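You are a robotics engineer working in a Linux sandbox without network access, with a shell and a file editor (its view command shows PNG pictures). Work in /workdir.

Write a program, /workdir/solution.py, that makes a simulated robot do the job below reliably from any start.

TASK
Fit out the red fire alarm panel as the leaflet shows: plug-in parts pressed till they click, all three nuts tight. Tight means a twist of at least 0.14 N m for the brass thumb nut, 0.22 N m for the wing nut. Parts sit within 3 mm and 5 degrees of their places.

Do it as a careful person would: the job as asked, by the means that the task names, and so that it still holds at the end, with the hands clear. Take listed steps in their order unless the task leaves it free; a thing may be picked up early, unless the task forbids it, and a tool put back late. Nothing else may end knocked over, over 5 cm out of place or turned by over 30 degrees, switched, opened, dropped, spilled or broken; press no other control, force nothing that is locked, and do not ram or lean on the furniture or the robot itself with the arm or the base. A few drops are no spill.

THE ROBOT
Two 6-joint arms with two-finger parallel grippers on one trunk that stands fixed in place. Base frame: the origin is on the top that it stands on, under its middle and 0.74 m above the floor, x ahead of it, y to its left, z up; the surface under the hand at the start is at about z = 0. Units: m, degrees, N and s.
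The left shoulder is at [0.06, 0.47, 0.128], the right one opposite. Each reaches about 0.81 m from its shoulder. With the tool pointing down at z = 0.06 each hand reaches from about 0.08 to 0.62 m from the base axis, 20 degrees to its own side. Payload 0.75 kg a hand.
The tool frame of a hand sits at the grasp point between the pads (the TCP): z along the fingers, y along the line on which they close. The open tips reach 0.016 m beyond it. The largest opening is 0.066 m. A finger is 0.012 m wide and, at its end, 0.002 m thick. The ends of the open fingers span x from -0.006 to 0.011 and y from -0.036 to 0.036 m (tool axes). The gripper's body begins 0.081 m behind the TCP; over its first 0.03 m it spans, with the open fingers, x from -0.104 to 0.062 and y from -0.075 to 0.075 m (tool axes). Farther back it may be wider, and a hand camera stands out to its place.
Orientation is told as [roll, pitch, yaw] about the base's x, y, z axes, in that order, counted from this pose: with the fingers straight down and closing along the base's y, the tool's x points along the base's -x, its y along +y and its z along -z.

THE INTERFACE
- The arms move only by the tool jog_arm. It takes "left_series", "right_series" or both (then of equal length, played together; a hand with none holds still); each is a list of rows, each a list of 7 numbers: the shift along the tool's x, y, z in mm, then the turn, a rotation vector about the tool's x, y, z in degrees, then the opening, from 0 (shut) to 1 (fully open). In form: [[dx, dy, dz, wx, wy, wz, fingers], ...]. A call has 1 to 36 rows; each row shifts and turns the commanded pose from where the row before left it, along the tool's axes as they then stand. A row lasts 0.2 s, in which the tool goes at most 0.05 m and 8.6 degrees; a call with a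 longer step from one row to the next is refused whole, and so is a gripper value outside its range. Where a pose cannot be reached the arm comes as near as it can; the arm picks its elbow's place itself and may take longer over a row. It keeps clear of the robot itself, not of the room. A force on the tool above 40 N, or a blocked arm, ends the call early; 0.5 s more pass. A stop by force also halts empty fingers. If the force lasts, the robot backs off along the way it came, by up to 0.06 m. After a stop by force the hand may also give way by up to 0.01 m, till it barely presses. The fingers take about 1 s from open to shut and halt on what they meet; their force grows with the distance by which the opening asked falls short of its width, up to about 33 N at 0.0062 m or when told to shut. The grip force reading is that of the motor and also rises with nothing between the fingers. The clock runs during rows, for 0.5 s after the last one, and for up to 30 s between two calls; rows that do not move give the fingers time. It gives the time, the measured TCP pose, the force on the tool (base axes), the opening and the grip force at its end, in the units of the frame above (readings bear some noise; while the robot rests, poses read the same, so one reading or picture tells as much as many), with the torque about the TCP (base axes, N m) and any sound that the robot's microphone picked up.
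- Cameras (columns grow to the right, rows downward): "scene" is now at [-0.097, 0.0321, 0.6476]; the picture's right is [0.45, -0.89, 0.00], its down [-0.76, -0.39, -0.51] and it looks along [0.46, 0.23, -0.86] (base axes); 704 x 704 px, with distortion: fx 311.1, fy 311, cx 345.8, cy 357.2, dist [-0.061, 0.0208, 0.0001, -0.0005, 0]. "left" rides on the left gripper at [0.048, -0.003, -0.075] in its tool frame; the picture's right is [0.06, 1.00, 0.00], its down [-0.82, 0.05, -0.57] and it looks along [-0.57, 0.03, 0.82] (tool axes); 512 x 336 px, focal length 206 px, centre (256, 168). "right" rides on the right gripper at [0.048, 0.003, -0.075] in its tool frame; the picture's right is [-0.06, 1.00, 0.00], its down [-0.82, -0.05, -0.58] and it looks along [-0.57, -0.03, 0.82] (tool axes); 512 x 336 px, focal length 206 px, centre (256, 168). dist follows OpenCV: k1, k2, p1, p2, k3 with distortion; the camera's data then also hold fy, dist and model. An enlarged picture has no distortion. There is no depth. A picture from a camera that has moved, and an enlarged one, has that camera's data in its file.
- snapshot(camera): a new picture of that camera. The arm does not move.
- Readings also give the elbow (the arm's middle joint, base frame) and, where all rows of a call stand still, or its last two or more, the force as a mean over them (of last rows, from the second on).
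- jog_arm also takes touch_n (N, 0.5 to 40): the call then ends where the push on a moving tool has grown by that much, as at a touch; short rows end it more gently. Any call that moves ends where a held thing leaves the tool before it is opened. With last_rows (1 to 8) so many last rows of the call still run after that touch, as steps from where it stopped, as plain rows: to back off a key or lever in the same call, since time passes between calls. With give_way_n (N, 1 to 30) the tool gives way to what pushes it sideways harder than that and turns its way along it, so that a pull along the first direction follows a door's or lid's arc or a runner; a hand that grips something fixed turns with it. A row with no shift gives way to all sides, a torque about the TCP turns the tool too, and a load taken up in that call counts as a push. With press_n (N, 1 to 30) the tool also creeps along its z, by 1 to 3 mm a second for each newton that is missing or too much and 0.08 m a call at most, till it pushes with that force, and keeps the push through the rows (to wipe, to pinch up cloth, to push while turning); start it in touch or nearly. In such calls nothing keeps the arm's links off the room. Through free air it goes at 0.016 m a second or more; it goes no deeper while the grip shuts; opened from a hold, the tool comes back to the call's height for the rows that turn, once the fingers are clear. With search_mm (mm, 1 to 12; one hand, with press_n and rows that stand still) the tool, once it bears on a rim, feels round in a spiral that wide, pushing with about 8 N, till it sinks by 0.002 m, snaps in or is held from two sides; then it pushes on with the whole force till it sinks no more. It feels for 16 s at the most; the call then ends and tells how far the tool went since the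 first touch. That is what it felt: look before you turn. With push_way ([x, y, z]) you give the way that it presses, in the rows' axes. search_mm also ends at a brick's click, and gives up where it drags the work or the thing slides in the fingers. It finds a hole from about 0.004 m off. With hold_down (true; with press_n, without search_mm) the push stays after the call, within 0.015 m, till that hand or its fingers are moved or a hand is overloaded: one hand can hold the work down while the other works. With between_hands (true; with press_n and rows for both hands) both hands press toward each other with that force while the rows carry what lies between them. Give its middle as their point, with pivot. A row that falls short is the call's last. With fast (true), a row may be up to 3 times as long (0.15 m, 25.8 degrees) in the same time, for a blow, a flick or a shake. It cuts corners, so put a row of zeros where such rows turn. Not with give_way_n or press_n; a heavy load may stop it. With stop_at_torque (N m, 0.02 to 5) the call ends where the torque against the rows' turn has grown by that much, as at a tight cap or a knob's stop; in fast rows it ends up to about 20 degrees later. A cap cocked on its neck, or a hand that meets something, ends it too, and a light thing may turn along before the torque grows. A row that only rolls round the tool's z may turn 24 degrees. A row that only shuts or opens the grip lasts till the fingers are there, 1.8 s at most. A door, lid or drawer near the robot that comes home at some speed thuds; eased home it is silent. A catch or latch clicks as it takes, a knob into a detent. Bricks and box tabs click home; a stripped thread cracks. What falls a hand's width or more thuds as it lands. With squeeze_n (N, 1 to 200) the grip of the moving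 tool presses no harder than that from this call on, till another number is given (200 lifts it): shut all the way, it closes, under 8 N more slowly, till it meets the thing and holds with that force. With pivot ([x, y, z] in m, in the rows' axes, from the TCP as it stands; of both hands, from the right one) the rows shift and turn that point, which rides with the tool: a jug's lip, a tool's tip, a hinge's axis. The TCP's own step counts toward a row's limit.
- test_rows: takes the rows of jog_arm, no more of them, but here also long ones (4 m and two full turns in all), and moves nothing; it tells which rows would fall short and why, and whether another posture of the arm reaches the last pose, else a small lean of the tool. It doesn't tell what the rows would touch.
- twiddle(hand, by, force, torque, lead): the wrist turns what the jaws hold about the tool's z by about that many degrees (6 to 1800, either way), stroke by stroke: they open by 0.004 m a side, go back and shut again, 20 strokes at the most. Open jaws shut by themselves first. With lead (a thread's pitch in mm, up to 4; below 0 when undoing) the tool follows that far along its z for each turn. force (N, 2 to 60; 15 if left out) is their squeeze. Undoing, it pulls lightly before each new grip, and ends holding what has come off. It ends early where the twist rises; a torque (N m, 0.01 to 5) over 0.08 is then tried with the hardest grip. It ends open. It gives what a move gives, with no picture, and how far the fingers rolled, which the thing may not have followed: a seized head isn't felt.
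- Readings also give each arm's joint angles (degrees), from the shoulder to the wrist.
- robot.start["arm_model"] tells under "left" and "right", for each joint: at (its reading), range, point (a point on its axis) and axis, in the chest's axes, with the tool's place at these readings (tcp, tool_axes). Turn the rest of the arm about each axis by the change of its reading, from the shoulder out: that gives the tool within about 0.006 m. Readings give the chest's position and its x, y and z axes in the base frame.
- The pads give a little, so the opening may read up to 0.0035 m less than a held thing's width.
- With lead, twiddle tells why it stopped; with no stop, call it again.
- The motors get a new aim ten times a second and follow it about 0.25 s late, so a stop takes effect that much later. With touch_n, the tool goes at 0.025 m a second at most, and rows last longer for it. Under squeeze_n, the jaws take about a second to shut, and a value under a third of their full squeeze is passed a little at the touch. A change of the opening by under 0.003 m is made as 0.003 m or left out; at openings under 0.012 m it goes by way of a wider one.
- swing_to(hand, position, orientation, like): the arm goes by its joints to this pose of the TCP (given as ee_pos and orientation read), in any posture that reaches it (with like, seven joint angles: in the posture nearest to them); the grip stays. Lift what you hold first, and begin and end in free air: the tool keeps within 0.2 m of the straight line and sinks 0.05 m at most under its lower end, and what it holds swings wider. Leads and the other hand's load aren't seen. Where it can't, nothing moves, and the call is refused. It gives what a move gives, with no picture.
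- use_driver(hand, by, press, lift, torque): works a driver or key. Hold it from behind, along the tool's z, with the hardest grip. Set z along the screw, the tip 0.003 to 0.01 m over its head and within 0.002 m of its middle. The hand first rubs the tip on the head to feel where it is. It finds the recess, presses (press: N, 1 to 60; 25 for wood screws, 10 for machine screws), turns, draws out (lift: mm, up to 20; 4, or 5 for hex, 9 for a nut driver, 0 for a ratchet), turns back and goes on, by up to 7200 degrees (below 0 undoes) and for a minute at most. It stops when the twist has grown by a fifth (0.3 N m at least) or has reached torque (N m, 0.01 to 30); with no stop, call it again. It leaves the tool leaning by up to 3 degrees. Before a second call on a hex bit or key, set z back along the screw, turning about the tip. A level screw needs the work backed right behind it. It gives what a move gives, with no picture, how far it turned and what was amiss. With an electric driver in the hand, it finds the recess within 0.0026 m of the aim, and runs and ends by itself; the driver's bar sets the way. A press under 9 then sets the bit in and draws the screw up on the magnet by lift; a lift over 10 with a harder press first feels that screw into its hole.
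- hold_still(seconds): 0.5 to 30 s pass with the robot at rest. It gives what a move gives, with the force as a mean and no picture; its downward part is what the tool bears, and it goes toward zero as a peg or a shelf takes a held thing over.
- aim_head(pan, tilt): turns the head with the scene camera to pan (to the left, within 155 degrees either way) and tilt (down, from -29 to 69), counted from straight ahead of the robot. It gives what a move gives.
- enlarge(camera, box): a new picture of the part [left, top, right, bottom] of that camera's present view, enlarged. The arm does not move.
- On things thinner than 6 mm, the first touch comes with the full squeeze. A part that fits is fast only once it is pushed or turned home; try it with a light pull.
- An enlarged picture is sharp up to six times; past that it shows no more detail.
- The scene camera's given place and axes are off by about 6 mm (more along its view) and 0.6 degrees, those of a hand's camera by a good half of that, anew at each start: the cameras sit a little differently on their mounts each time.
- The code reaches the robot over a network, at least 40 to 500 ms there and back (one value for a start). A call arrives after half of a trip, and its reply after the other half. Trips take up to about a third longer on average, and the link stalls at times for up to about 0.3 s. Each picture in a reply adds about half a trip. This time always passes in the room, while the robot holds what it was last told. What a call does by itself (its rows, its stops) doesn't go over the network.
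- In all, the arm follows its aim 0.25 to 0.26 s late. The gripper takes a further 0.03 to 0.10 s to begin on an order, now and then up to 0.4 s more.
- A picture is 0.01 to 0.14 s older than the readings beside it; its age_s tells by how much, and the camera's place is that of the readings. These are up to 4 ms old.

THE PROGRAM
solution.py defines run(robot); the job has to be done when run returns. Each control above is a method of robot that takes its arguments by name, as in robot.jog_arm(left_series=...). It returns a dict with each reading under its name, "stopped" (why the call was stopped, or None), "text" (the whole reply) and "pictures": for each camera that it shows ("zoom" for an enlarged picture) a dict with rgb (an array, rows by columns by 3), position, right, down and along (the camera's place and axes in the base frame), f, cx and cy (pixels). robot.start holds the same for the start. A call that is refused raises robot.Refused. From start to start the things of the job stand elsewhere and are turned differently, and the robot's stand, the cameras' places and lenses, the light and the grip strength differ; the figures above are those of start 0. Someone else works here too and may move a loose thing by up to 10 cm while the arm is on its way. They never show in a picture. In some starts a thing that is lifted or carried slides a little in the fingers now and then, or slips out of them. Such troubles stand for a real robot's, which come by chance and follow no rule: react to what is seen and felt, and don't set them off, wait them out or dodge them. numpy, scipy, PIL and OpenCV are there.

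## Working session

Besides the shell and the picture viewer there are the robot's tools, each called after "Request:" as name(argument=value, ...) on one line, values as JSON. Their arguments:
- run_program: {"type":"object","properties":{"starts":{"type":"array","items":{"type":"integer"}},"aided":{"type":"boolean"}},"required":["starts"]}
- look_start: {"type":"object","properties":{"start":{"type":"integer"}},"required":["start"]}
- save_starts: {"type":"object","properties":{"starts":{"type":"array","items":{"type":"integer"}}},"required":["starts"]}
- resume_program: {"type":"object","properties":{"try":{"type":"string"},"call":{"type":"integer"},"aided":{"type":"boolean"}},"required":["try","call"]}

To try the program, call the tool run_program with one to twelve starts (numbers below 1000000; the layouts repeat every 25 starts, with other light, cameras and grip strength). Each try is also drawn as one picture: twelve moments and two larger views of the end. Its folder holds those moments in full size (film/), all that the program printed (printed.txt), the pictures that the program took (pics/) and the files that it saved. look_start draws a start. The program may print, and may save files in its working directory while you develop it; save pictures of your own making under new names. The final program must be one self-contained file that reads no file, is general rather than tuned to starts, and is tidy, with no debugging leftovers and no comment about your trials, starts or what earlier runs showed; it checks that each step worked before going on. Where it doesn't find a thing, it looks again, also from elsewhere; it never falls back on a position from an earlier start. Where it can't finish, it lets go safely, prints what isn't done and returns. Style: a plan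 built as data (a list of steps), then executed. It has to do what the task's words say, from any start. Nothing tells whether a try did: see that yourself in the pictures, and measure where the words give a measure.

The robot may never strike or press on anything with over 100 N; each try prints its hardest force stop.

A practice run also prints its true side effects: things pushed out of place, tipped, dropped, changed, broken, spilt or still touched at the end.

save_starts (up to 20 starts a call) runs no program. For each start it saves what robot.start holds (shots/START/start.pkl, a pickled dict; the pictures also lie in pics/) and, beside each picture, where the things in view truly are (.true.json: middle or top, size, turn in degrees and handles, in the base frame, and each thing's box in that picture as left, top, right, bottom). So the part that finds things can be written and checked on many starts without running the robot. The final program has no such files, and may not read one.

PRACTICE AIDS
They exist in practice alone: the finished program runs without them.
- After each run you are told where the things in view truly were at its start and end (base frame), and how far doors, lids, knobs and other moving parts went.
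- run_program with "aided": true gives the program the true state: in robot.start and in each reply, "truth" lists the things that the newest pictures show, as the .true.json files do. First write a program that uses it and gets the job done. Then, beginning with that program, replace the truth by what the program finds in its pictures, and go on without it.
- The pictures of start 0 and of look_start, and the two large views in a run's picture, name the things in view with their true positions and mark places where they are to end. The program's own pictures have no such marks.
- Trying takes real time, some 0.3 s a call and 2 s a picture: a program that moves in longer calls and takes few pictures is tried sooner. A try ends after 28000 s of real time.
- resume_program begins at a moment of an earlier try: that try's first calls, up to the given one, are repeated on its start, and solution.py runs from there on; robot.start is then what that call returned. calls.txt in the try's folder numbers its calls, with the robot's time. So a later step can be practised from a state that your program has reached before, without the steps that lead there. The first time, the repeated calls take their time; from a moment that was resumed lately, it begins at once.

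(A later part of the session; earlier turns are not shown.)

```bash
cd /workdir && cat src/k_job.py
```

```text
# ---------------------------------------------------------------------------
# The job: skills for one part at a time, and what to do when one of them fails.
# ---------------------------------------------------------------------------

SCENERY = (CASE, NEIGHBOUR, LEAFLET, BOARD, MAT, REST)
SEARCH_ORDER = (*SCENERY, STRAP, BATTERY, BATTERY, SUPPLY, DISPLAY, BLUE_PLUG, CARD, CARD, ORANGE_PLUG, YELLOW_PLUG, FUSE, FUSE,
                THUMB_NUT, THUMB_NUT, WHITE_PLUG, BUZZER, RELAY, RELAY, WING_NUT)
LOOKOUTS = tuple(np.array([x, y, 0]) for x in (0.38, 0.25, 0.51, 0.12, 0.62) for y in (0, -0.38, 0.38))
MOST_MOVES, MOST_MISHAPS, MOST_STROKES = 60, 15, 30
TIGHT_MARGINS = ((2, 0.17), (7, 0.1))    # so many readings in a row are to be so much over the twist that is asked
SWIVELS = ((0.55, (0, -8, 8, -18, 18, -30, 30), 5 * MM, 0.1), (0.33, range(45, 330, 15), 8 * MM, 0.15))
FLIPS = (np.eye(4), turn(z=math.pi), turn(y=math.pi), turn(x=math.pi))


class Job:
    def __init__(self, robot):
        self.robot, self.head = robot, Head(robot)
        self.arms = [Arm(robot, side) for side in ("left", "right")]
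        self.things = [Thing(kind) for kind in SEARCH_ORDER]
        self.case, self.stale = self.of_kind(CASE)[0], False
        self.case.fitted = True

    def of_kind(self, kind):
        return [thing for thing in self.things if thing.kind is kind]

    def others(self, thing):
        return [other for other in self.things if other is not thing]

    def held_by(self, arm):
        return next((thing for thing in self.things if thing.holder is arm), None)

    def around(self, thing, point=None):
        return bodies_near(self.others(thing), thing.middle if point is None else point)

    def nearest_arm(self, point):
        return min(self.arms, key=lambda arm: norm(arm.shoulder[:3, 3] - point))

    def other_arm(self, arm):
        return self.arms[1 - self.arms.index(arm)]

    def seat(self, step):
        return self.of_kind(step.base)[0].T @ shift(*np.multiply(step.place, MM))

    def sits(self, T, step):
        """Whether a part in this pose is in its seat, though it may not be home yet."""
        off = inverse(self.seat(step)) @ T
        square = step.twist or (off @ step.kind.likenesses)[:, 0, 0].max() > math.cos(6 * DEG)
        return square and norm(off[:2, 3]) < 3 * MM and off[2, 3] < step.entered * MM and lean(T) < (6 if step.twist or step.clicks else 3.5) * DEG

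    def move_panel(self, step):
        for thing in self.things:
            thing.T = step @ thing.T if thing.fitted else thing.T

    # Moving ------------------------------------------------------------------

    def travel(self, arm, goal, jaws=None):
        """Takes a hand to a pose; out of a tight place and into one it goes slowly and straight."""
        load, fixed = self.held_by(arm), obstacles(self.things)
        if np.isnan(joint_angles(arm.shoulder, goal)).any():
            raise Trouble(f"out of the {arm.side} arm's reach")
        own = carried_blocks(arm, jaws or arm.opening, load)
        if rise := headroom(arm, arm.tool, own, fixed):
            arm.slide(shift(z=rise) @ arm.tool, stride=0.015)
        arm.jaws, above = jaws or arm.jaws, shift(z=(rise := headroom(arm, goal, own, fixed))) @ goal
        try:
            arm.go(travel_path(arm, q := joint_angles(arm.shoulder, above), own, fixed))
            arm.swing(q)
            if rise:
                arm.settle(above, 1.2 * MM)
                arm.slide(goal, stride=0.015)
        except Trouble:
            if load is None or arm.holds(load.width):
                arm.shunned.append(goal)
            raise

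    def park(self, arm):
        goal = pose((0.24, math.copysign(0.5, arm.shoulder[1, 3]), 0.3), TOOL_DOWN)
        if not arm.is_at(goal, 0.02):
            self.travel(arm, goal)

    def use(self, arm):
        """Clears the other arm away."""
        self.park(self.other_arm(arm))
        return arm

    # Looking -----------------------------------------------------------------

    def survey(self, kinds=SEARCH_ORDER):
        """Checks from the head where the loose things are, and looks for those that are not there."""
        for arm in self.arms:
            self.park(arm)
        survey, self.stale = Survey(self.head.survey(), self.things), False
        if not self.case.examined:
            self.find_panel(survey)
        loose = [t for t in self.things if t.kind in kinds and not t.holder and not t.fitted]
        for thing in placed(loose):
            survey.confirm(thing)
        for anywhere in (False, True):
            for thing in loose:
                if thing.T is None:
                    survey.find(thing, survey.GOOD if anywhere or thing.kind in SCENERY else survey.SURE, anywhere)
        return survey

    def find_panel(self, survey):
        """Finds the case; if it has been shifted, so has all that is in it."""
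        found = Thing(CASE)
        Survey(survey.views, []).find(found, survey.GOOD)
        if self.case.T is None:
            self.case.T = found.T
        elif found.T is not None and found.T[:3, 0] @ self.case.T[:3, 0] > 0.7:
            self.move_panel(upright(found.T, self.case.T[2, 3]) @ inverse(upright(self.case.T)))
        self.case.examined = self.case.T is not None

    def seek(self, thing):
        """Looks for a thing with a hand's camera where it was last seen, then from the head, then all over the bench."""
        if thing.last_seen is not None:
            self.look_round(thing, thing.last_seen[:3, 3] * (1, 1, 0))
        if thing.T is None:
            survey = self.survey()
            if thing.T is None:
                survey.find(thing, survey.FAIR, True, tries=32)
        for spot in LOOKOUTS:
            if thing.T is None:
                self.look_round(thing, spot + (0, self.case.T[1, 3], 0))
        if thing.T is None:
            raise Trouble(f"no {thing.kind.name} is in sight")

    def look_round(self, thing, spot):
        arm = self.nearest_arm(spot)
        if (goal := overlook(arm, spot, self.things)) is not None:
            self.travel(self.use(arm), goal, FULL_OPENING)
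            survey = Survey([arm.look(spot + y * goal[:3, 1], 0.09) for y in (0, -0.14, 0.14)], self.things)
            survey.find(thing, survey.FAIR, True)

    def find_case(self):
        """Starts the calibration with the case as the head sees it."""
        views = self.survey(SCENERY[:3]).views
        if self.case.T is None:
            raise Trouble("the panel case is not in sight")
        calibration = Calibration([*self.arms, self.head], upright(self.case.T, 0))
        for view in sorted(views, key=lambda v: norm(v.pixels(self.case.middle) - v.centre)):
            if view.inside(view.pixels(apply(calibration.case, CASE.shape.points))).mean() > 0.3:
                calibration.sight_case(self.head, view, CASE.shape)
        return calibration

    def prepare(self):
        """Finds the case, calibrates the cameras and the arms on it, and then finds everything else."""
        calibration = self.find_case()
        for arm in self.arms:
            self.calibrate(self.use(arm), calibration)
        self.case.T = calibration.case
        for thing in self.others(self.case):
            thing.T = None
        self.survey()
        for thing in self.things:
            if thing.T is None and thing.kind.grips:
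                with contextlib.suppress(Trouble):
                    self.seek(thing)
        return True

    def calibrate(self, arm, calibration):
        unseen = blocks(np.eye(4), spans([span(400, 0, 700, 2000, 0, 90)]))
        arm.jaws = FULL_OPENING
        for q in calibration.best_postures(arm, outlooks(arm, calibration.case), 7):
            with contextlib.suppress(Trouble):
                arm.go(travel_path(arm, q, carried_blocks(arm, arm.jaws, None), np.vstack([obstacles(self.things), unseen])))
                calibration.sight_case(arm, arm.look(self.case.middle, 0.26), CASE.shape)
        views, openings = [], []
        for jaws in (0.05, 0.03, 0.012):
            arm.grip(jaws)
            views.append(arm.look(apply(arm.tool, (0, 0, 5 * MM)), 0.026))
            openings.append(arm.opening)
        calibration.sight_fingers(arm, views, openings)
        arm.jaws = FULL_OPENING

    def sight(self, arm, thing, earlier=(), reach=8 * MM):
        """Fits a lying thing in a new picture from a hand and in earlier ones; gives the new picture."""
        kind, others, ground = thing.kind, self.around(thing), ground_at(self.others(thing), thing.middle)
        view = arm.look(thing.middle, norm(kind.size) / 2 + reach + 8 * MM)
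        views, spreads = [*earlier, view], (7, 3.5, 1.8, 1.0)
        tips = 3 * DEG if kind is BOARD or kind.size.max() < 0.07 else DEG
        stiffness = doubt((5 * MM, 5 * MM, 2 * MM), (tips, tips, 10 * DEG))

        def settle(shape, T):
            found = refine(views, shape, T, stiffness, others, spreads)
            return Fit(found.T, found.score - borrowed(view, shape, found.T, others))

        def best(shape, poses, keep):
            starts = [T for _, T in search(view, shape, poses, reach, others, 0.6 * MM, keep)]
            return max((settle(shape, T) for T in starts), key=lambda f: f.score, default=Fit(thing.T))

        def put_down(T):
            middle = apply(T, kind.middle)
            height = apply(kind.resting(T, 0, 0, ground), kind.middle)[2]
            return kind.resting(T, *view.on_level(view.pixels(middle), height)[:2], ground)

        if apply(thing.T, kind.corners)[:, 2].min() < -MM:
            thing.T = put_down(thing.T)
        fit = settle(thing.shape, thing.T)
        if fit.score < 0.6 or not earlier:
            turns = (0,) if kind.turns > 2 and lean(thing.T) < 0.5 else (0, -6, 6)
            poses = [nudged(thing.T, np.r_[0, 0, 0, 0, 0, a * DEG], thing.middle) for a in turns]
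            fit = max(fit, best(thing.shape, poses, 2), key=lambda f: f.score - 0.03 * (f is not fit))
        if fit.score < (0.4 if thing.examined else 0.55) and kind not in SUPPORTS:
            poses = [kind.resting(turn(z=a * DEG) @ rest, *thing.middle[:2], ground) for rest in kind.rests
                     for a in range(0, 180 if kind.marked else 360, 12)]
            anew = best(kind.shape, poses, 6)
            if anew.score < 0.55:
                anew = fit_leaning(view, kind.shape, anew, functools.partial(settle, kind.shape), others, 0.6 * MM)
            if anew.score > fit.score + 0.08:
                fit, thing.votes, thing.examined = anew, None, False
        flat, lowest = put_down(levelled(fit.T)), apply(fit.T, kind.corners)[:, 2].min() - ground
        level = norm(difference(flat, fit.T) * (0, 0, 25, 1, 1, 0)) < 9 * DEG
        if level or 0 < lowest < 5 * MM:
            stiffness = doubt((5 * MM, 5 * MM, 0.2 * MM), (0.2 * DEG, 0.2 * DEG, 10 * DEG))
            flat = settle(thing.shape, flat if level else put_down(fit.T))
            fit = max(fit, flat, key=lambda f: f.score + (0.1 if kind is WING_NUT else 0.05) * (f is flat))
        if fit.score < (0.3 if earlier else 0.5 if kind in (BATTERY, SUPPLY, DISPLAY) else 0.36):
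            thing.doubt()
            self.stale |= thing.T is None
            raise Trouble(f"the {kind.name} is not where it was")
        thing.T = fit.T
        return view

    def tell_way_up(self, thing, view, T):
        """Adds what a view shows of a block's marks to what earlier ones did; gives the turn that its pose then needs."""
        if not thing.kind.marked or (thing.kind is BATTERY and abs(T[2, 1]) < 0.7):
            return FLIPS[0]
        middle, others = pose(thing.kind.middle), self.around(thing, apply(T, thing.kind.middle))
        flips = [middle @ flip @ inverse(middle) for flip in FLIPS]
        votes = np.array([mark_evidence(view, thing.kind.close, T @ flip, others) for flip in flips])
        best = votes.argmax() if thing.votes is None else ((votes := votes + 0.75 * thing.votes) + (0.03, 0, 0, 0)).argmax()
        thing.votes = votes[np.arange(4) ^ best]
        return flips[best] if best else FLIPS[0]

    def face(self, arm, thing, near):
        """Takes a hand, this one if it can, to where it sees a thing well; gives that hand's arm."""
        for arm, near in ((arm, near), (other := self.other_arm(arm), other.joints)):
            if (goal := viewpoint(arm, thing, self.others(thing), near)) is not None:
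                self.travel(self.use(arm), goal, FULL_OPENING)
                return arm
        raise Trouble(f"the {thing.kind.name} cannot be looked at")

    def examine(self, arm, thing, near):
        """Looks at a thing aslant, for its exact place, its way up and the places of its neighbours."""
        arm = self.face(arm, thing, near)
        wide, surroundings = arm.look(), thing.blocks[None] + np.r_[0, 0, 0, [0.04] * 3, [0] * 9]
        for other in placed(self.others(thing)):
            if not other.fitted and clearance(surroundings, other.blocks)[0] < 0:
                stiffness = doubt((4 * MM, 4 * MM, 0.5 * MM), (0.5 * DEG, 0.5 * DEG, 2 * DEG))
                for _, T in search(wide, other.shape, [other.T], 9 * MM, self.around(other), keep=1):
                    fit = refine([wide], other.shape, T, stiffness, self.around(other), guess=other.T)
                    other.T = fit.T if fit.score > 0.45 and fit.count > 25 else other.T
        view = self.sight(arm, thing, reach=0.014)
        thing.T, thing.examined = thing.T @ self.tell_way_up(thing, view, thing.T), True

    def sight_held(self, arm, thing, view):
        """Fits the held thing, which may have slid along the pads or swivelled between them; gives the fit's score."""
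        tool, before = arm.tool, thing.grasp

        def along_pads(grasp):
            return tool @ nudged(thing.gripped, difference(grasp, thing.gripped) * (1, 0, 1, 0, 1, 0))

        guess, others, pads = along_pads(before), self.around(thing, tool[:3, 3]), tool @ pose((PAD_MIDDLE, 0, TIP - 2 * MM))
        stiffness = doubt((2 * MM, 0.6 * MM, 2 * MM), (2 * DEG, 4 * DEG, 1.5 * DEG), tool)
        fit = first = refine([view], thing.shape, tool @ before, stiffness, others, (5, 2.5, 1.3, 0.9), guess)
        for enough, angles, reach, handicap in SWIVELS:
            if fit.score < enough:
                poses = [pads @ turn(y=a * DEG) @ shift(z=z * MM) @ inverse(pads) @ guess for a in angles for z in (0, -4, 4)]
                for _, T in search(view, thing.shape, poses, reach, others, 0.5 * MM, 5, level=False):
                    other = refine([view], thing.shape, T, stiffness, others, (4, 2, 1.3, 0.9), along_pads(inverse(tool) @ T))
                    other.score = other.score * min(other.count / max(first.count, 1), 1) ** 0.5 - handicap
                    fit = max(fit, other, key=lambda f: f.score)
        if fit.score > 0.3:
            thing.grasp = inverse(tool) @ fit.T
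        if norm(difference(thing.grasp, before)[3:]) > 25 * DEG:
            raise Trouble(f"the {thing.kind.name} has swivelled in the fingers")
< truncated lines 278-378 >
...m.slide(goal(above + 3 * MM))
        self.sight(arm, thing, views)
        if has_changed():
            return
        arm.shunned.append(goal())
        self.reach_round(arm, thing, route.width, goal(), above)
        if (thing.kind is CARD and bottom > -1.6 * MM) or (thing.kind is WING_NUT and lean(thing.T) > 0.5):
            arm.touch_down(2 * MM - min(bottom, 0))
            arm.relax()
        self.close_on(arm, thing, route.width, 30 if route.askew else 5)
        miss = difference(inverse(arm.tool) @ thing.T, route.grasp) * (1, route.askew, 1, 0, 1, 0)
        thing.holder, thing.gripped, thing.grasp, thing.failures = arm, route.grasp, nudged(route.grasp, miss), 0
        thing.askew, thing.width = route.askew, round(arm.opening / MM) + 2 if route.askew else route.width
        arm.slide(shift(z=HOVER) @ arm.tool, stride=0.015, learn=False)
        self.look_at_held(arm, thing)
        arm.shunned.pop()

    def reach_round(self, arm, thing, width, goal, above):
        """Lowers the open fingers round a thing, the more carefully the less room they leave."""
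        arm.clicked, spare = False, np.clip(arm.jaws / MM - width, 2.8, SPARE_OPENING) * MM
        arm.lower(goal, above, 0.16 * spare, stride=spare)
        miss = difference(goal, arm.tool)[:3]
        if miss[2] < -2.5 * MM or (np.abs(miss @ goal[:3, :3]) > np.array([4, 3.5, 5]) * MM).any():
            raise Trouble(f"the fingers did not get round the {thing.kind.name}")

    def close_on(self, arm, thing, width, leeway=5):
        jaws = arm.jaws
        arm.grip(0)
        if not arm.holds(width, leeway):
            arm.grip(jaws)
            thing.examined = False
            raise Trouble(f"the fingers missed the {thing.kind.name}")

    def let_go(self, arm, thing, T):
        arm.relax()
        arm.grip(opening_for(thing.width) * MM)
        thing.T, thing.holder = T, None
        arm.slide(raised(arm.tool, HOVER), stride=0.015, learn=False)

    def set_down(self, thing, station):
        arm = thing.holder
        self.travel(arm, shift(z=0.03) @ station @ inverse(thing.grasp))
        self.look_at_held(arm, thing)
        goal = station @ inverse(thing.grasp)
        arm.slide(shift(z=8 * MM) @ goal)
        arm.lower(shift(z=-1.8 * MM) @ goal, 5 * MM, 2 * MM, stride=3.5 * MM)
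        if thing.askew or thing.failures or thing.kind is WING_NUT or np.abs(station[2, :3]).max() < 0.999:
            thing.examined, thing.votes = False, None
        if station[2, 2] > 0.5:
            station = thing.kind.resting(levelled(station), *station[:2, 3], ground_at(self.things, station[:3, 3]))
        self.let_go(arm, thing, shift(*(arm.tool @ thing.grasp)[:2, 3] - station[:2, 3]) @ station)

    def height(self, thing, step):
        """How far the held part still is over its seat."""
        return (thing.holder.tool @ thing.grasp)[2, 3] - self.seat(step)[2, 3]

    def enter(self, thing, step, turned):
        """Guides a held part into the mouth of its seat, and lowers it till it meets something."""
        arm, mouth = thing.holder, step.depth * MM

        def goal(height):
            return shift(z=height) @ self.seat(step) @ turned @ inverse(thing.grasp)

        def bottom():
            return (arm.tool @ thing.grasp)[:3, 3]

        def look(beyond, earlier=()):
            view = self.look_at_held(arm, thing, beyond, step.twist)
            if not earlier and (flip := self.tell_way_up(thing, view, arm.tool @ thing.grasp)) is not FLIPS[0]:
                thing.grasp, thing.gripped, thing.T = thing.grasp @ flip, thing.gripped @ flip, thing.T @ flip
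                raise Trouble(f"the {thing.kind.name} is held the wrong way round")
            view.screens.append((thing.shape, arm.tool @ thing.grasp))
            if not step.on_tall_stud:
                self.sight_panel([*earlier, view], step)
            return view

        def is_in(slack=0.0):
            deep = self.height(thing, step) < max(step.entered * MM, 0.4 * mouth) + slack
            return arm.clicked or (deep and norm((bottom() - self.seat(step)[:3, 3])[:2]) < 3.5 * MM)

        if step.on_tall_stud:
            self.sight_stud(arm, thing, step, goal(mouth + 0.022))
            arm.slide(goal(mouth + 0.018))
        else:
            self.travel(arm, goal(mouth + 0.022))
        first = look(0.03)
        arm.slide(goal(mouth + 7 * MM))
        for _ in range(3):
            look(0.015, [first])
            if arm.is_at(goal(self.height(thing, step)), 1.8 * MM, bottom()):
                break
            arm.settle(goal(mouth + 7 * MM), MM, bottom(), tries=2)
        arm.lower(goal(mouth - 2 * MM), 3.5 * MM, 0.45 * MM, bottom)
        arm.touch_down(self.height(thing, step) + 0.5 * MM)
        if not is_in():
            arm.feel_round()
            arm.touch_down(self.height(thing, step) + 0.5 * MM)
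        if not arm.clicked:
            self.look_at_held(arm, thing, strict=step.twist)
        if not is_in(MM * step.clicks):
            raise Trouble(f"the {thing.kind.name} did not enter its seat")

    def snap_in(self, thing, step):
        """Presses a held part home; one that does not click is left to the fingertips only if it stands straight in its socket."""
        arm = thing.holder
        arm.press_home()
        if not arm.clicked:
            self.look_at_held(arm, thing)
            if self.height(thing, step) < -2 * MM or not self.sits(arm.tool @ thing.grasp, step):
                raise Trouble(f"the {thing.kind.name} went awry in its socket")

    def insert(self, thing, step, turned):
        arm = thing.holder
        arm.clicked, thing.failures = False, thing.failures + 1
        thing.bound_for = shift(z=step.entered / 2 * MM) @ self.seat(step) @ turned
        try:
            self.enter(thing, step, turned)
            if step.clicks:
                self.snap_in(thing, step)
        except Trouble:
            if not (step.clicks and arm.clicked):
                raise
        height = self.height(thing, step) if step.twist else 2 * MM * (step.clicks and not arm.clicked)
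        thing.fitted, thing.failures = True, 0
        self.let_go(arm, thing, shift(z=height) @ self.seat(step) @ turned)
        if not step.twist and not step.clicks:
            self.sight_seated(arm, thing, step, last_look=False)
        thing.secured = arm.clicked if step.clicks else not step.twist

    def secure(self, thing, step):
        """Tightens a nut, presses a plug-in part home, or looks whether another part sits well."""
        if step.twist:
            self.tighten(thing, step)
        elif step.clicks:
            self.push_home(thing, step)
        else:
            arm = self.nearest_arm(thing.middle)
            self.sight_seated(self.face(arm, thing, arm.joints), thing, step)
        thing.secured = True

    def push_home(self, thing, step):
        """Presses with the fingertips on a part that stands in its socket; one that will not click is taken out again."""
        thing.failures += 1
        if thing.failures > 2:
            thing.fitted, thing.examined = False, False
            raise Trouble(f"the {thing.kind.name} is stuck in its socket")
        arm, tool = fingertip_on(self.arms, self.others(thing), thing)
        self.travel(self.use(arm), shift(z=0.02) @ thing.T @ tool, 0.04)
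        self.sight_seated(arm, thing, step)
        arm.grip(0)
        arm.clicked = False
        arm.slide(shift(z=8 * MM) @ thing.T @ tool)
        arm.lower(thing.T @ tool, 4 * MM, 0.7 * MM, lambda: apply(arm.tool, (PAD_MIDDLE, 0, TIP)))
        with contextlib.suppress(Trouble):
            arm.touch_down(6 * MM)
            arm.press_home()
        arm.relax()
        arm.slide(shift(z=HOVER) @ arm.tool, stride=0.015, learn=False)
        if not arm.clicked:
            raise Trouble(f"the {thing.kind.name} did not click")
        thing.T = pose(self.seat(step)[:3, 3], thing.T)

    def tighten(self, nut, step):
        """Runs a nut down its stud by rolls of the wrist, till the twist is well over what is asked."""
        wrench = Wrench(self.arms, self.others(nut), nut)
        arm, jaws, was_tight = self.use(wrench.arm), opening_for(wrench.sweep) * MM, False
        self.travel(arm, shift(z=0.025) @ wrench.start(), jaws)
        for _ in range(MOST_STROKES):
            self.sight_seated(arm, nut, step)
            goal = wrench.start()
            arm.roll(joint_angles(arm.shoulder, goal)[5] - arm.joints[5])
            if arm.tool[2, 3] - goal[2, 3] < 0.01:
                arm.settle(goal, 0.9 * MM, tries=3)
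            self.reach_round(arm, nut, wrench.width, goal, 0.012)
            self.close_on(arm, nut, wrench.width)
            first, near_seat = arm.joints[5], was_tight or nut.T[2, 3] - self.seat(step)[2, 3] < 1.8 * MM
            arm.press(8 if near_seat else 3)
            was_tight = self.wind(arm, wrench, 5 * DEG if near_seat else 15 * DEG, step.twist)
            turned = arm.joints[5] - first
            nut.T, nut.wound = nut.T @ turn(z=-turned) @ shift(z=-0.9 * MM * turned / 2 / math.pi), True
            arm.relax()
            arm.grip(jaws)
            if was_tight and near_seat:
                return arm.slide(shift(z=HOVER) @ arm.tool, stride=0.015, learn=False)
        raise Trouble(f"the {nut.kind.name} does not get tight")

    def wind(self, arm, wrench, stride, twist):
        """Rolls on to the end of a stroke; tells whether the nut got tight on the way."""
        while wrench.last - arm.joints[5] > 4 * DEG:
            if not arm.roll(min(wrench.last - arm.joints[5], MOST_ROWS * stride), stride, stop_at_torque=0.12):
                twists = []
                while len(twists) < 6 or (len(twists) < 30 and np.mean(twists[-3:]) > 0.15 and arm.joints[5] < wrench.last + 4 * DEG):
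                    if not arm.holds(wrench.width):
                        raise Trouble(f"the fingers slipped off the {wrench.nut.kind.name}")
                    arm.roll(1.5 * DEG)
                    twists.append(arm.twist)
                    if any(sum(twists[-count:]) / count > twist + margin for count, margin in TIGHT_MARGINS):
                        return True
        return False

    def recover(self):
        """Lifts the hands clear after a mishap, and takes note of what they no longer hold."""
        for arm in self.arms:
            thing = self.held_by(arm)
            with contextlib.suppress(Trouble, self.robot.Refused):
                if thing:
                    arm.grip(0)
                    if not arm.holds(thing.width):
                        self.note_fall(arm, thing)
                elif arm.jaws == 0:
                    arm.grip(min(arm.opening + SPARE_OPENING * MM, FULL_OPENING))
                if arm.tool[2, 3] < 0.15:
                    arm.relax()
                    arm.follow(arm.line(shift(z=0.03) @ arm.tool, stride=0.01), learn=False)

    def note_fall(self, arm, thing):
        """A thing that has left the fingers counts as last seen beneath them, or as in its seat till that is looked at."""
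        T = arm.tool @ thing.grasp
        middle = apply(T, thing.kind.middle)
        thing.last_seen = thing.kind.resting(levelled(T), *middle[:2], ground_at(self.others(thing), middle))
        thing.fitted = thing.bound_for is not None and norm((T - thing.bound_for)[:2, 3]) < 0.015
        thing.holder, thing.T, thing.misses = None, thing.bound_for if thing.fitted else None, []
        arm.grip(opening_for(thing.width) * MM)

    # One step of the plan ----------------------------------------------------

    def route(self, step):
        """The best route for a part that will do for a step, or else for one that is in its way."""
        def plan(thing, seat=None, things=self.things, askew=False):
            return Route(self.arms, things, thing, seat, step.tilt_cost, askew)

        seat = shift(z=4 * MM * bool(step.twist)) @ self.seat(step)
        if held := next((t for t in self.things if t.holder), None):
            route = plan(held, seat) if held.kind is step.kind and held.failures < 3 else None
            return route if route and route.works else plan(held)
        parts = [t for t in self.of_kind(step.kind) if not t.fitted]
        for part in parts:
            if part.T is None:
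                self.seek(part)
        route = min((plan(t, seat) for t in parts), key=lambda r: (r.cost - 3 * r.thing.examined, r.thing.examined))
        if route.works or not route.thing.examined:
            return route
        for thing in parts:
            if (route := plan(thing, seat, askew=True)).works:
                return route
            for other in sorted(placed(self.others(thing)), key=lambda t: norm(t.middle - thing.middle))[:5]:
                if other.kind.grips and not other.fitted and plan(thing, seat, self.others(other), True).works:
                    if (route := plan(other, askew=True)).works:
                        return route
        for thing in parts:
            thing.examined, self.stale = False, True
            thing.doubt()
        raise Trouble(f"no way to handle the {step.kind.name}")

    def advance(self, step):
        """Does the next piece of a step; tells whether the step is then done."""
        for thing in self.of_kind(step.kind):
            if thing.fitted and not thing.secured:
                self.secure(thing, step)
                return True
        if self.stale:
            self.survey()
        route = self.route(step)
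        thing = route.thing
        if not thing.examined:
            arm = route.arm if route.works else self.nearest_arm(thing.middle)
            self.examine(arm, thing, joint_angles(arm.shoulder, thing.T @ inverse(route.grasp)) if route.works else arm.joints)
            thing.fitted = thing.kind is step.kind and thing.failures < 3 and self.sits(thing.T, step)
        elif not thing.holder:
            self.use(route.arm)
            self.pick(thing, route)
        elif route.station is not None:
            self.set_down(thing, route.next_pose())
        else:
            self.insert(thing, step, pose(axes=inverse(self.seat(step)) @ route.next_pose()))
        return thing.secured

    def persist(self, work):
        """Calls on a piece of work till it tells that it is done, recovering from what goes wrong; tells whether it got done."""
        mishaps = 0
        for _ in range(MOST_MOVES):
            try:
                if work():
                    return True
            except Exception as trouble:
                print(f"Mishap: {trouble}.")
                self.recover()
                if (mishaps := mishaps + 1) == MOST_MISHAPS:
                    break
        return False

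    def withdraw(self):
        """Sets down what the hands still hold, and takes them clear of the work."""
        for thing in self.things:
            if thing.holder:
                self.set_down(thing, Route(self.arms, self.things, thing).next_pose())
        for arm in self.arms:
            self.park(arm)
        return True
```

```bash
cd /workdir && cat src/l_plan.py
```

```text
# ---------------------------------------------------------------------------
# The plan, as the leaflet shows it. Places are millimetres in the frame of the case or the board.
# ---------------------------------------------------------------------------

class Step(collections.namedtuple("Step", "kind base place depth clicks twist tilt_cost", defaults=(False, 0, 5))):
    """depth: how far the part sinks into its seat. twist: what makes a nut tight. tilt_cost: how much a slanted grasp harms."""

    @property
    def entered(self):
        """The greatest height over its seat at which a part is surely in."""
        return self.depth - 1.4 if self.clicks or self.twist else 2.6

    @property
    def on_tall_stud(self):
        return self.base is CASE and self.place[:2] == TALL_STUD


PLAN = [
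    Step(BOARD, CASE, (-20, 43, 16), 11, tilt_cost=2),
    *(Step(THUMB_NUT, BOARD, (x + 20, y - 43, 2), 9, twist=0.14, tilt_cost=1) for x, y in STUDS),
    *(Step(plug, BOARD, (x, 36, 2), 8, clicks=True)
      for plug, x in ((ORANGE_PLUG, -57), (BLUE_PLUG, -19), (YELLOW_PLUG, 19), (WHITE_PLUG, 57))),
    *(Step(CARD, BOARD, (x, -8, 2), 10, clicks=True) for x in (-76, -42)),
    *(Step(RELAY, BOARD, (x, 2, 2), 6, clicks=True) for x in (42, 74)),
    Step(BUZZER, BOARD, (60, -32, 2), 5.2, clicks=True),
    *(Step(FUSE, BOARD, (x, -36, 2), 7, clicks=True) for x in (-12, 24)),
    Step(DISPLAY, CASE, (113, -60, 36), 6, clicks=True),
    Step(SUPPLY, CASE, (118, 52, 6), 10),
    *(Step(BATTERY, CASE, (x, -62, 6), 10, tilt_cost=1) for x in (-87, 23)),
    Step(STRAP, CASE, (*TALL_STUD, 59), 16, tilt_cost=1),
    Step(WING_NUT, CASE, (*TALL_STUD, 71), 13, twist=0.22, tilt_cost=0),
]


def run(robot):
    job, left = Job(robot), list(PLAN)
    if job.persist(job.prepare):
        while left and job.persist(functools.partial(job.advance, left[0])):
            left.pop(0)
    job.persist(job.withdraw)
    print("Not done: " + ", ".join(step.kind.name for step in left) + "." if left else "The panel is fitted out.")
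```

```bash
cd /workdir && sed -n 275,382p src/k_job.py
```

```text
            thing.grasp = inverse(tool) @ fit.T
        if norm(difference(thing.grasp, before)[3:]) > 25 * DEG:
            raise Trouble(f"the {thing.kind.name} has swivelled in the fingers")
        return fit.score

    def look_at_held(self, arm, thing, beyond=0.0, strict=False):
        """Checks on the held thing, in a picture that also shows so much beneath it; with strict, it has to be made out."""
        if not arm.holds(thing.width):
            raise Trouble(f"the {thing.kind.name} is not in the fingers")
        middle = apply(shift(z=-beyond / 2) @ arm.tool @ thing.grasp, thing.kind.middle)
        view = arm.look(middle, norm(thing.kind.size) / 2 + beyond / 2 + 0.01)
        if not thing.askew and self.sight_held(arm, thing, view) < 0.22 and strict:
            raise Trouble(f"the {thing.kind.name} cannot be made out in the fingers")
        return view

    def sight_panel(self, views, step):
        """Fits the case or the board in close views, and then the sharp edges inside the case if they matter."""
        stiffness, spreads = doubt((1.5 * MM, 1.5 * MM, 0.5 * MM), (0.15 * DEG, 0.15 * DEG, 0.5 * DEG)), (5, 2.5, 1.3, 0.9)

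        def fit_of(base, shape, reach=0):
            others = [t.body for t in self.others(base) if t.fitted and t is not self.case]
            starts = [T for _, T in search(views[-1], shape, [base.T], reach, others, keep=2)] if reach else [base.T]
            return max((refine(views, shape, T, stiffness, others, spreads) for T in starts), key=lambda f: f.score, default=Fit(base.T))

        base = self.of_kind(step.base)[0]
        fit = fit_of(base, base.kind.shape)
        if fit.score < 0.42:
            fit = max(fit, fit_of(base, base.kind.shape, 0.012), key=lambda f: f.score - 0.08 * (f is not fit))
        if fit.score < 0.25:
            self.case.examined, self.stale = False, True
            raise Trouble("the panel is not where it was")
        self.move_panel(fit.T @ inverse(base.T))
        if (base is self.case or step.twist) and (fit := fit_of(self.case, CASE.close)).score > 0.42:
            self.move_panel(fit.T @ inverse(self.case.T))

    def sight_stud(self, arm, thing, step, above):
        """Looks past the held part at the end of the tall stud, since the batteries hide too much of the case."""
        def tip(T):
            return apply(T, STUD_END.high.max(0) - (3 * MM, 3 * MM, 0))

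        self.travel(arm, peephole(arm, above, thing, tip(self.case.T), obstacles(self.things)))
        screens, others = [(thing.shape, arm.tool @ thing.grasp)], [t.body for t in self.things if t.fitted and t.kind in (STRAP, BATTERY)]
        for _ in range(2):
            view, stiffness = arm.look(tip(self.case.T), 0.025, screens), doubt((3 * MM, 3 * MM, 0.2 * MM), 0.02 * DEG)
            starts = search(view, STUD_END, [self.case.T], 8 * MM, others, 0.4 * MM, 2)
            fit = max((refine([view], STUD_END, T, stiffness, others) for _, T in starts), key=lambda f: f.score, default=Fit(self.case.T))
            if fit.score > 0.33:
                return self.move_panel(shift(*(tip(fit.T) - tip(self.case.T))[:2]))
            self.sight_panel([arm.look(screens=screens)], step)

    def fit_seated(self, view, thing, step):
        others, tips, spreads = self.around(thing), (0.5 if step.twist else 2) * DEG, (7, 3.5, 1.8, 1)
        stiffness = doubt((1.2 * MM, 1.2 * MM, 2 * MM), (tips, tips, 8 * DEG))
        guess = pose((*self.seat(step)[:2, 3], thing.T[2, 3]), upright(thing.T))
        fit = refine([view], thing.shape, guess, stiffness, others, spreads)
        if fit.score < 0.5:
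            yaws = range(0, 360 // thing.kind.turns if step.twist else 1, 15)
            poses = [shift(z=z * MM) @ guess @ turn(z=yaw * DEG) for z in ((0,) if thing.wound else (0, 5)) for yaw in yaws]
            fits = [refine([view], thing.shape, T, stiffness, others, spreads) for _, T in search(view, thing.shape, poses, 4 * MM, others)]
            fit = max([fit, *fits], key=lambda f: f.score - 0.05 * (f is not fit))
        if not step.twist and not self.sits(fit.T, step):
            home = refine([view], thing.shape, guess, doubt(0.3 * MM, 0.2 * DEG), others, spreads[2:])
            fit = home if home.score > max(fit.score - 0.12, 0.45) else fit
        return fit

    def sight_seated(self, arm, thing, step, last_look=True):
        """Fits a part in its seat, for its height and the way it points; one that is not there at the last look counts as loose.

        A nut on its stud tells by itself how the panel has crept."""
        view = arm.look(thing.middle, norm(thing.kind.size) / 2 + 0.028)
        if step.twist and (fit := self.fit_seated(view, thing, step)).score > 0.4 and self.sits(fit.T, step):
            self.move_panel(shift(*(fit.T - self.seat(step))[:2, 3]))
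        else:
            self.sight_panel([view], step)
            fit = self.fit_seated(view, thing, step)
        if fit.score < 0.3 or not self.sits(fit.T, step):
            if last_look and not thing.wound:
                thing.T, thing.fitted, thing.examined = fit.T, False, False
            raise Trouble(f"the {thing.kind.name} is not in its seat")
        thing.T = upright(fit.T)

    # Handling ----------------------------------------------------------------

    def pick(self, thing, route):
        """Takes a thing up, unless it turns out to lie otherwise than planned."""
        arm, planned = route.arm, thing.T

        def goal(rise=0.0):
            return raised(thing.T @ inverse(route.grasp), rise)

        def has_changed():
            change = difference(thing.T @ pose(thing.kind.middle), planned @ pose(thing.kind.middle))
            turned = change[3:] * (1, 1, thing.kind.turns < 3 or lean(planned) > 0.5)
            return not thing.examined or norm(change[:3]) > 6 * MM or norm(turned) > 7 * DEG

        self.travel(arm, goal(HOVER), opening_for(route.width) * MM)
        views = [self.sight(arm, thing)]
        thing.T = thing.T @ self.tell_way_up(thing, views[0], thing.T)
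        if has_changed():
            return
        tips = apply(goal(), [(x * MM, y * arm.jaws / 2, TIP) for x in (-1, 10) for y in (-1, 1)])[:, 2].min()
        bottom, top = np.percentile(apply(thing.T, thing.kind.corners)[:, 2] - tips, (0, 100))
        above = min(top + 3 * MM, HOVER - 5 * MM)
        arm.slide(goal(above + 3 * MM))
        self.sight(arm, thing, views)
        if has_changed():
            return
        arm.shunned.append(goal())
```

```bash
cd /workdir && cat src/c_models.py
```

```text
# ---------------------------------------------------------------------------
# The things of the job. A part's origin is the middle of its underside as it sits in the panel.
# ---------------------------------------------------------------------------

RED, PINK, BLACK, SLATE = (150, 40, 38), (170, 85, 85), (24, 22, 24), (62, 62, 65)
WHITE, GREY, STEEL, BRASS = (215, 215, 215), (128, 132, 136), (110, 105, 105), (150, 115, 30)
ORANGE, BLUE, YELLOW, GREEN = (205, 100, 30), (50, 100, 190), (200, 160, 30), (45, 115, 65)
UNLINED = dict(rims=(False, False), sides=False)
TOP_RIM = dict(rims=(False, True), sides=False)

STUDS = ((-114, 79), (74, 7))
PINS = ((-114, 3), (74, 71))
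TALL_STUD = (-32, -62)

UPRIGHT, ON_SIDE = np.eye(4), turn(y=90 * DEG)
ON_FRONT, ON_WINGS, ON_HEAD = (turn(x=angle * DEG) for angle in (90, 119, 180))


def spans(rows):
    """Middles and half sizes of boxes given as (x from, x to, y from, y to, z from, z to) in millimetres."""
    ends = np.array(rows, float).reshape(-1, 3, 2) * MM
    return np.c_[ends.mean(2), np.abs(ends[..., 1] - ends[..., 0]) / 2]


def span(x, y, length, width, low, high):
    return x - length / 2, x + length / 2, y - width / 2, y + width / 2, low, high


class Kind:
    """What all things of one sort share.

    tint: brightness, red less green and green less blue, against the bench's, and how much the first may vary.
    hull: the boxes that it fills. turns: how many times it looks alike in a full turn about its z.
    rests: the ways it may lie, the usual one first. grips: (axis, width, spots) by which it may be held.
    marks: solids that tell the faces of a plain block apart. close: its solids for close views, if they differ."""

    def __init__(self, name, solids, tint, hull=None, turns=1, rests=(UPRIGHT,), grips=(), marks=(), close=(), spacing=1.5, dye=None):
        self.name, self.tint, self.turns, self.rests, self.grips = name, np.array(tint), turns, rests, grips
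        self.shape, self.marked = Shape(solids, spacing, dye), bool(marks)
        self.close = Shape([*(close or solids), *marks], spacing) if marks or close else self.shape
        self.middle, self.size = self.shape.middle, self.shape.size
        self.hull = np.r_[self.middle, self.size / 2][None] if hull is None else spans(hull)
        self.likenesses = np.array([turn(z=2 * math.pi * i / turns) for i in range(turns)])
        self.corners = np.vstack([solid.corners for solid in solids])

    def resting(self, axes, x, y, ground):
        """The pose with these axes whose middle is over a spot, and whose lowest corner is on the ground."""
        R = axes[:3, :3]
        return pose(np.r_[(x, y) - (R @ self.middle)[:2], ground - (self.corners @ R[2]).min()], R)


def finger_solids(opening, margin=0.0):
    solids = []
    for side in (-1, 1):
        def section(z, back, front, thick):
            inner = opening / 2 + 0.1 + (16 - z) * 0.095
            corners = ((back - margin, -margin), (front + margin, -margin),
                       (front + margin, thick + margin), (back - margin, thick + margin))
            return [(x, side * (inner + y), z) for x, y in corners]
        tip, knee = section(16 + margin, -1, 9.1, 1.7), section(-34, -18.3, 19, 18.85)
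        solids.append(Solid(tip, knee, BLACK, rims=(True, False), sides=(0, 2)))
        if margin:
            solids += [Solid(knee, section(-48, -22, 31, 22), BLACK),
                       Solid(section(-48, -22, 31, 22), section(-62, -24, 31, 22), BLACK)]
    return solids


@functools.lru_cache(maxsize=None)
def finger_screen(opening):
    return Shape(finger_solids(opening, 1.0), 50)


def stud_end(corners):
    """The part of the tall stud that stands out over the batteries."""
    return (rod(*TALL_STUD, 6, 68, 82.8, STEEL, corners=corners, rims=(False, False))
            + rod(*TALL_STUD, 6, 82.8, 84, STEEL, tip=4.1, corners=corners, sides=False))


def case_kind():
    rim, faint_rim = (collar(0, 0, 300, 220, 1, 29.8, 3, RED, bevel=1.2, sides=sides) for sides in ((1, 2), False))
    solids = box(0, 0, 296, 216, 0, 6, PINK, **UNLINED)
    hull = [span(0, 0, 300, 220, 0, 6), span(*TALL_STUD, 6, 6, 6, 84), span(113, -60, 27, 39.5, 6, 42),
            *(span(x, 0, 3, 220, 0, 30) for x in (-148.5, 148.5)), *(span(0, y, 300, 3, 0, 30) for y in (-108.5, 108.5)),
            span(-32, -62, 213, 32, 6, 16), span(118, 52, 46, 88, 6, 16)]
    for x, y in itertools.product((-55, 15), (13, 73)):
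        solids += rod(x, y, 8.2, 6, 16.2, (STEEL, WHITE), corners=16, **TOP_RIM)
    for places, top, tip, taper in ((STUDS, 27.1, 3.3, 1), (PINS, 24.3, 2.4, 4)):
        for x, y in places:
            solids += rod(x, y, 11.2, 6, 16.2, ((90, 25, 10), BRASS), corners=6, start=30 * DEG, **TOP_RIM)
            solids += rod(x, y, 4.8, 16.2, top - taper, STEEL, corners=12, rims=(False, False))
            solids += rod(x, y, 4.8, top - taper, top, (STEEL, WHITE), tip=tip, corners=12, **TOP_RIM)
            hull.append(span(x, y, 5, 5, 6, top))
    solids += rod(*TALL_STUD, 5.4, 6, 68, RED, corners=16, **UNLINED) + stud_end(10)
    for x in (-87, 23):
        solids += collar(x, -62, 102.9, 31.9, 6, 16, 2.8, (BLACK, SLATE))
    solids += collar(118, 52, 46.1, 88.1, 6, 15.9, 3.5, ((140, 65, 62), (170, 170, 170)), lead=1.7, sides=(1, 2))
    solids += box(113, -60, 27.2, 39.5, 6, 36.1, (BLACK, SLATE)) + collar(113, -60, 26.4, 38.8, 36.1, 42.1, 2, (BLACK, SLATE))
    return Kind("case", rim + solids, (-0.35, 0.81, 0.04, 0.3), hull, close=faint_rim + solids, spacing=2.5)


def board_kind():
    solids = box(0, 0, 210, 99.8, 0, 2, ((40, 100, 55), (70, 125, 85)), sides=False)
    hull = [span(0, 0, 210, 100, 0, 2), span(0, 0, 30, 20, 2, 28), span(60, -32, 27, 27, 2, 7)]
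    for x, y in STUDS + PINS:
        solids += rod(x + 20, y - 43, 6.4, 1.9, 2.02, (50, 50, 50), corners=12, **TOP_RIM)
    sockets = [(x, 36, 28.8, 17.8, 10, 2.15, colour, 0.9) for x, colour in zip((-57, -19, 19, 57), (ORANGE, BLUE, YELLOW, WHITE))]
    sockets += [(x, -8, 9.8, 49.8, 12, 2.7, WHITE, 1.45) for x in (-76, -42)]
    sockets += [(x, 2, 19.65, 24.65, 8, 2.1, ((45, 45, 47), (95, 95, 98)), 1) for x in (42, 74)]
    sockets += [(x, -36, 28.6, 14.6, 9, 2, (BLACK, SLATE), 1) for x in (-12, 24)]
    for x, y, length, width, top, wall, colour, lead in sockets:
        solids += collar(x, y, length, width, 2, top, wall, colour, lead)
        hull.append(span(x, y, length, width, 2, top))
    solids += ring(60, -32, 27, 2, 7.2, 2.2, WHITE, 1)
    for i in range(-3, 4):
        solids += box(i * 28 / 6, 0, 2, 20, 2, 28, ((15, 15, 15), (50, 50, 52)))
    solids += box(0, 0, 29.8, 19.8, 2, 5, (15, 15, 15), **UNLINED)
    return Kind("circuit board", solids, (-0.5, -0.42, 0.27, 0.4), hull, spacing=2.0,
                grips=((0, 30, ((0, 0, 14),)), (1, 20, ((0, 0, 14),))))


def mat_kind():
    solids, hull = box(0, 0, 216, 268, 0, 6, (75, 78, 82), 1), [span(0, 0, 216, 268, 0, 6)]
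    pockets = [(x, -99, 28.4, 17, 11) for x in (-78, -26, 26, 78)] + [(x, -41, 28.4, 14, 11) for x in (26, 78)]
    for x, y, length, width, top in pockets + [(x, 75, 8.6, 49.7, 15.7) for x in (-78, -26)]:
        solids += collar(x, y, length, width, 6, top, 1.5, (BLACK, SLATE))
        hull.append(span(x, y, length, width, 6, top))
    return Kind("mat", solids, (-0.44, -0.03, -0.05, 0.12), hull, spacing=4.0)


def rest_kind():
    sizes = ((0, 0, 220, 80, 0, 4), (-65, 0, 10, 79.6, 4, 14), (65, 0, 10, 79.6, 4, 14))
    return Kind("board rest", [box(*size, SLATE)[0] for size in sizes], (-0.55, -0.03, -0.04, 0.15),
                [span(*size) for size in sizes], 2, spacing=3.0)


def stand_hull(x, y, width):
    """Steps that cover a leaflet stand whose lower edge is at x, y; it leans back towards +y."""
    return [(x - width / 2, x + width / 2, y + 0.52 * low - 1, y + 200, low, high)
            for low, high in itertools.pairwise((*range(0, 120, 6), *range(120, 271, 15)))]


def leaflet_kind():
    """The lower part of the sheet, with its two pictures of the finished panel."""
    def strip(x, width, sides):
        return Solid(oblong(x, 1.5, width, 3, 1), oblong(x, 55.5, width, 3, 101), (190, 190, 185), rims=(True, False), sides=sides)

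    solids = [strip(0, 340, False), strip(-190, 40, (0,)), strip(190, 40, (1,))]
    for picture in (((73, 12), (166.5, 12), (166.5, 81), (73, 81)), ((-97, 31), (-4, 11.5), (14, 69.5), (-79, 88.5))):
        solids.append(Solid(*([(u, 0.475 * v + y, 0.88 * v + 1) for u, v in picture] for y in (1, -0.2)), (100, 30, 30), **TOP_RIM))
    return Kind("leaflet", solids, (0.25, 0.06, 0.08, 0.2), stand_hull(0, 0, 430), spacing=3.0)


def neighbour_kind():
    """The job next door, known by its green block: with it go a bin, a smoke alarm, a tray and a leaflet stand."""
    solids = box(0, 0, 98, 55, 0, 12, (160, 185, 135)) + box(0, 0, 60, 22, 11, 12.1, WHITE, **TOP_RIM)
    hull = [span(0, 0, 100, 58, 0, 13), span(12, -107, 66, 96, 0, 33), span(170, -59, 140, 140, 0, 62),
            span(95, -59, 30, 30, 0, 10), span(335, -77, 110, 110, 0, 25), *stand_hull(171, 112, 440)]
    return Kind("neighbour", solids, (0.25, -0.06, 0.24, 0.15), hull, spacing=3.0)


def plug_kind(name, colour, tint):
    keyed = box(0, 0, 24, 13, 3, 21, colour, 0.8) + box(0, 1.22, 24, 10.55, 0, 4, colour, 0.5, rims=(True, False))
    marks = []
    for x in (-7.5, 0, 7.5):
        marks += rod(x, 0, 4.6, 20, 21.05, (150, 150, 150), corners=12, **TOP_RIM) + box(x, -6.05, 4.8, 1, 11.5, 17.2, (45, 40, 42))
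    return Kind(name + " plug", box(0, 0, 24, 13, 0, 21, colour, 1), tint, rests=(ON_FRONT, UPRIGHT, ON_SIDE), marks=marks, close=keyed,
                grips=((0, 24, ((0, 0, 6), (0, 0, 10.5), (0, 0, 14))), (1, 13, ((0, 0, 7), (0, 0, 14))), (2, 21, ((0, 0, 10.5),))))


def thumb_nut_kind():
    solids = rod(0, 0, 19.9, 3.9, 14, BRASS) + rod(0, 0, 12, 0, 3.9, BRASS, corners=16)
    solids += rod(0, 0, 5.7, 13, 14.02, (40, 30, 10), corners=12, **TOP_RIM)
    solids += rod(0, 0, 7.6, -0.02, 1, (90, 65, 20), corners=12, rims=(True, False), sides=False)
    return Kind("thumb nut", solids, (-0.2, 0.21, 0.74, 0.6), turns=24, rests=(UPRIGHT, ON_FRONT, ON_HEAD),
                grips=((0, 20, ((0, 0, 9),)), (2, 14, ((0, 0, 7),))))


def wing_nut_kind():
    solids = rod(0, 0, 15.2, 0, 8.2, STEEL, corners=20) + rod(0, 0, 6.7, -0.02, 8.22, (40, 40, 40), corners=12, sides=False)
    wing = ((5, 1), (9.8, 1), (18.1, 9), (17.3, 16.5), (15.6, 18.4), (9, 17.3), (5, 8.4))
    solids += [Solid(*([(side * x, y, z) for x, z in wing] for y in (-1.6, 1.6)), STEEL, 0.5) for side in (-1, 1)]
    hull = [span(0, 0, 15, 15, 0, 8), span(-12.8, 0, 9.6, 3, 3, 18), span(12.8, 0, 9.6, 3, 3, 18)]
    rests = (ON_FRONT, *(turn(y=a * DEG) @ ON_FRONT for a in (-17, 17)), ON_WINGS, UPRIGHT)
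    return Kind("wing nut", solids, (-0.15, -0.03, -0.01, 0.5), hull, 2, rests, spacing=1.0,
                grips=((0, 35.5, ((0, 0, 12),)), (1, 15, ((0, 0, 6),))))


def display_kind():
    solids = box(0, 0, 48.2, 64, 8, 22, WHITE, 0.6) + box(0, 0, 43.3, 59.2, 21, 22.1, (45, 45, 47), **TOP_RIM)
    solids += box(0, 19.1, 37.1, 14.6, 21, 22.2, (130, 180, 125), **TOP_RIM) + box(0, -32, 40, 0.4, 12, 20, GREEN)
    for y, colour in ((2.4, (200, 55, 50)), (-8.9, YELLOW), (-20.2, (50, 170, 85))):
        solids += rod(-14.1, y, 7.4, 21, 22.2, colour, corners=10, **TOP_RIM)
    solids += box(0, 0, 22, 34, 0, 8, BLACK, **UNLINED)
    return Kind("display", solids, (-0.2, 0, 0.02, 0.7), [span(0, 0, 48, 64, 8, 22), span(0, 0, 22, 34, 0, 8)], spacing=2.0,
                rests=(UPRIGHT, ON_HEAD, ON_FRONT, ON_FRONT.T, ON_SIDE, ON_SIDE.T),
                grips=((0, 48, [(0, y, 14) for y in (0, -18, 18)]), (1, 64, [(x, 0, 16) for x in (0, -15, 15)]),
                       (2, 14, [(x, y, 15) for x in (-17, 17) for y in (-24, 24)])))


def supply_kind():
    solids = box(0, 0, 37.8, 79.8, 0, 46.2, (130, 132, 132), 0.5)
    for i in range(-4, 5):
        solids += box(0, 7.5 * i, 26, 2.8, 45, 46.3, (50, 50, 50), **TOP_RIM)
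    return Kind("power supply", solids, (-0.1, -0.03, 0, 0.5), turns=2, rests=(UPRIGHT, ON_SIDE, ON_FRONT, ON_HEAD), spacing=2.5,
                grips=((0, 38, ((0, 0, 29), (0, -20, 29), (0, 20, 29))), (2, 46, ((0, 0, 23),))))


def strap_kind():
    solids = box(0, 0, 140, 32.6, 9, 12, YELLOW, 0.4) + rod(0, 0, 7.4, 11, 12.05, (40, 35, 15), corners=12, **TOP_RIM)
    solids += box(0, -14.8, 140, 3, 0, 9, YELLOW, 0.4) + box(0, 14.8, 140, 3, 0, 9, YELLOW, 0.4)
    return Kind("strap", solids, (-0.04, 0.17, 0.94, 0.3), turns=2, rests=(UPRIGHT, ON_FRONT, ON_HEAD, ON_SIDE), spacing=2.0,
                grips=((1, 33, [(x, 0, 6) for x in (-55, -28, 0, 28, 55)]), (2, 12, [(x, 11, 6) for x in (-60, -30, 0, 30, 60)])))


CASE, BOARD, MAT, REST, LEAFLET, NEIGHBOUR = case_kind(), board_kind(), mat_kind(), rest_kind(), leaflet_kind(), neighbour_kind()
STUD_END = Shape(stud_end(24), 1.2)
THUMB_NUT, WING_NUT, DISPLAY, SUPPLY, STRAP = thumb_nut_kind(), wing_nut_kind(), display_kind(), supply_kind(), strap_kind()
ORANGE_PLUG = plug_kind("orange", ORANGE, (-0.12, 0.58, 0.64, 0.3))
BLUE_PLUG = plug_kind("blue", BLUE, (-0.17, -0.38, -0.5, 0.3))
YELLOW_PLUG = plug_kind("yellow", YELLOW, (0.07, 0.18, 0.97, 0.25))
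WHITE_PLUG = plug_kind("white", WHITE, (0.48, 0.03, 0.03, 0.15))
CARD_BLUE = (35, 70, 135)
CARD = Kind("card", box(0, 0, 4.3, 44, 0, 40, CARD_BLUE, 0.7) + box(0, 0, 6, 18, 19, 33, BLACK)
            + box(0, 0, 4.4, 38, 0.7, 7.6, (150, 120, 40)),
            (-0.6, -0.33, -0.42, 0.5), [span(0, 0, 4.2, 44, 0, 40)], 2, (UPRIGHT, ON_SIDE),
            ((0, 4, ((0, 0, 26), *((0, y, z) for y in (-15, 15) for z in (12, 31)))), (1, 44, ((0, 0, 18), (0, 0, 30)))), dye=CARD_BLUE)
RELAY = Kind("relay", box(0, 0, 15.3, 20, 0, 24, GREY, 0.8), (0.1, -0.03, -0.04, 0.18), None, 2, (ON_SIDE, ON_FRONT, UPRIGHT),
             ((1, 20, ((0, 0, 6), (0, 0, 12), (0, 0, 16))), (0, 15, ((0, 0, 7), (0, 0, 15))), (2, 24, ((0, 0, 12),))),
             box(0, 0, 8.1, 12.2, 23, 24.05, (200, 195, 180), **TOP_RIM))
FUSE = Kind("fuse", box(0, 0, 24, 10, 0, 20, (190, 45, 40), 0.8), (-0.27, 0.97, 0.05, 0.35), None, 2, (ON_FRONT, UPRIGHT, ON_SIDE),
            ((0, 24, ((0, 0, 6), (0, 0, 10), (0, 0, 13.5))), (1, 10, ((0, 0, 7), (0, 0, 13.5))), (2, 20, ((0, 0, 10),))),
            box(0, 0, 16.4, 3.8, 19, 20.05, (170, 170, 170), **TOP_RIM))
BUZZER = Kind("buzzer", rod(0, 0, 22, 0, 16, (BLACK, SLATE), bevel=0.8) + rod(0, 0, 4.3, 15, 16.05, WHITE, corners=16, **TOP_RIM),
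              (-0.67, 0, -0.03, 0.2), None, 24, (UPRIGHT, ON_FRONT), ((0, 22, ((0, 0, 10.5),)), (2, 16, ((0, 0, 8),))),
              rod(0, 0, 4.3, 15, 16.05, WHITE, corners=12, **TOP_RIM), rod(0, 0, 22, 0, 16, (BLACK, SLATE), bevel=0.8))
BATTERY = Kind("battery", box(0, 0, 96, 25, 0, 62, (45, 45, 50), 0.6), (-0.95, -0.03, -0.04, 0.2), None, 2, (UPRIGHT, ON_FRONT, ON_SIDE),
               ((1, 25, ((0, 0, 42), (-20, 0, 42), (20, 0, 42))), (2, 62, ((0, 0, 31),))),
               box(-18, -12.1, 48, 1, 41, 51, (45, 45, 51), **UNLINED), spacing=3.0)
```

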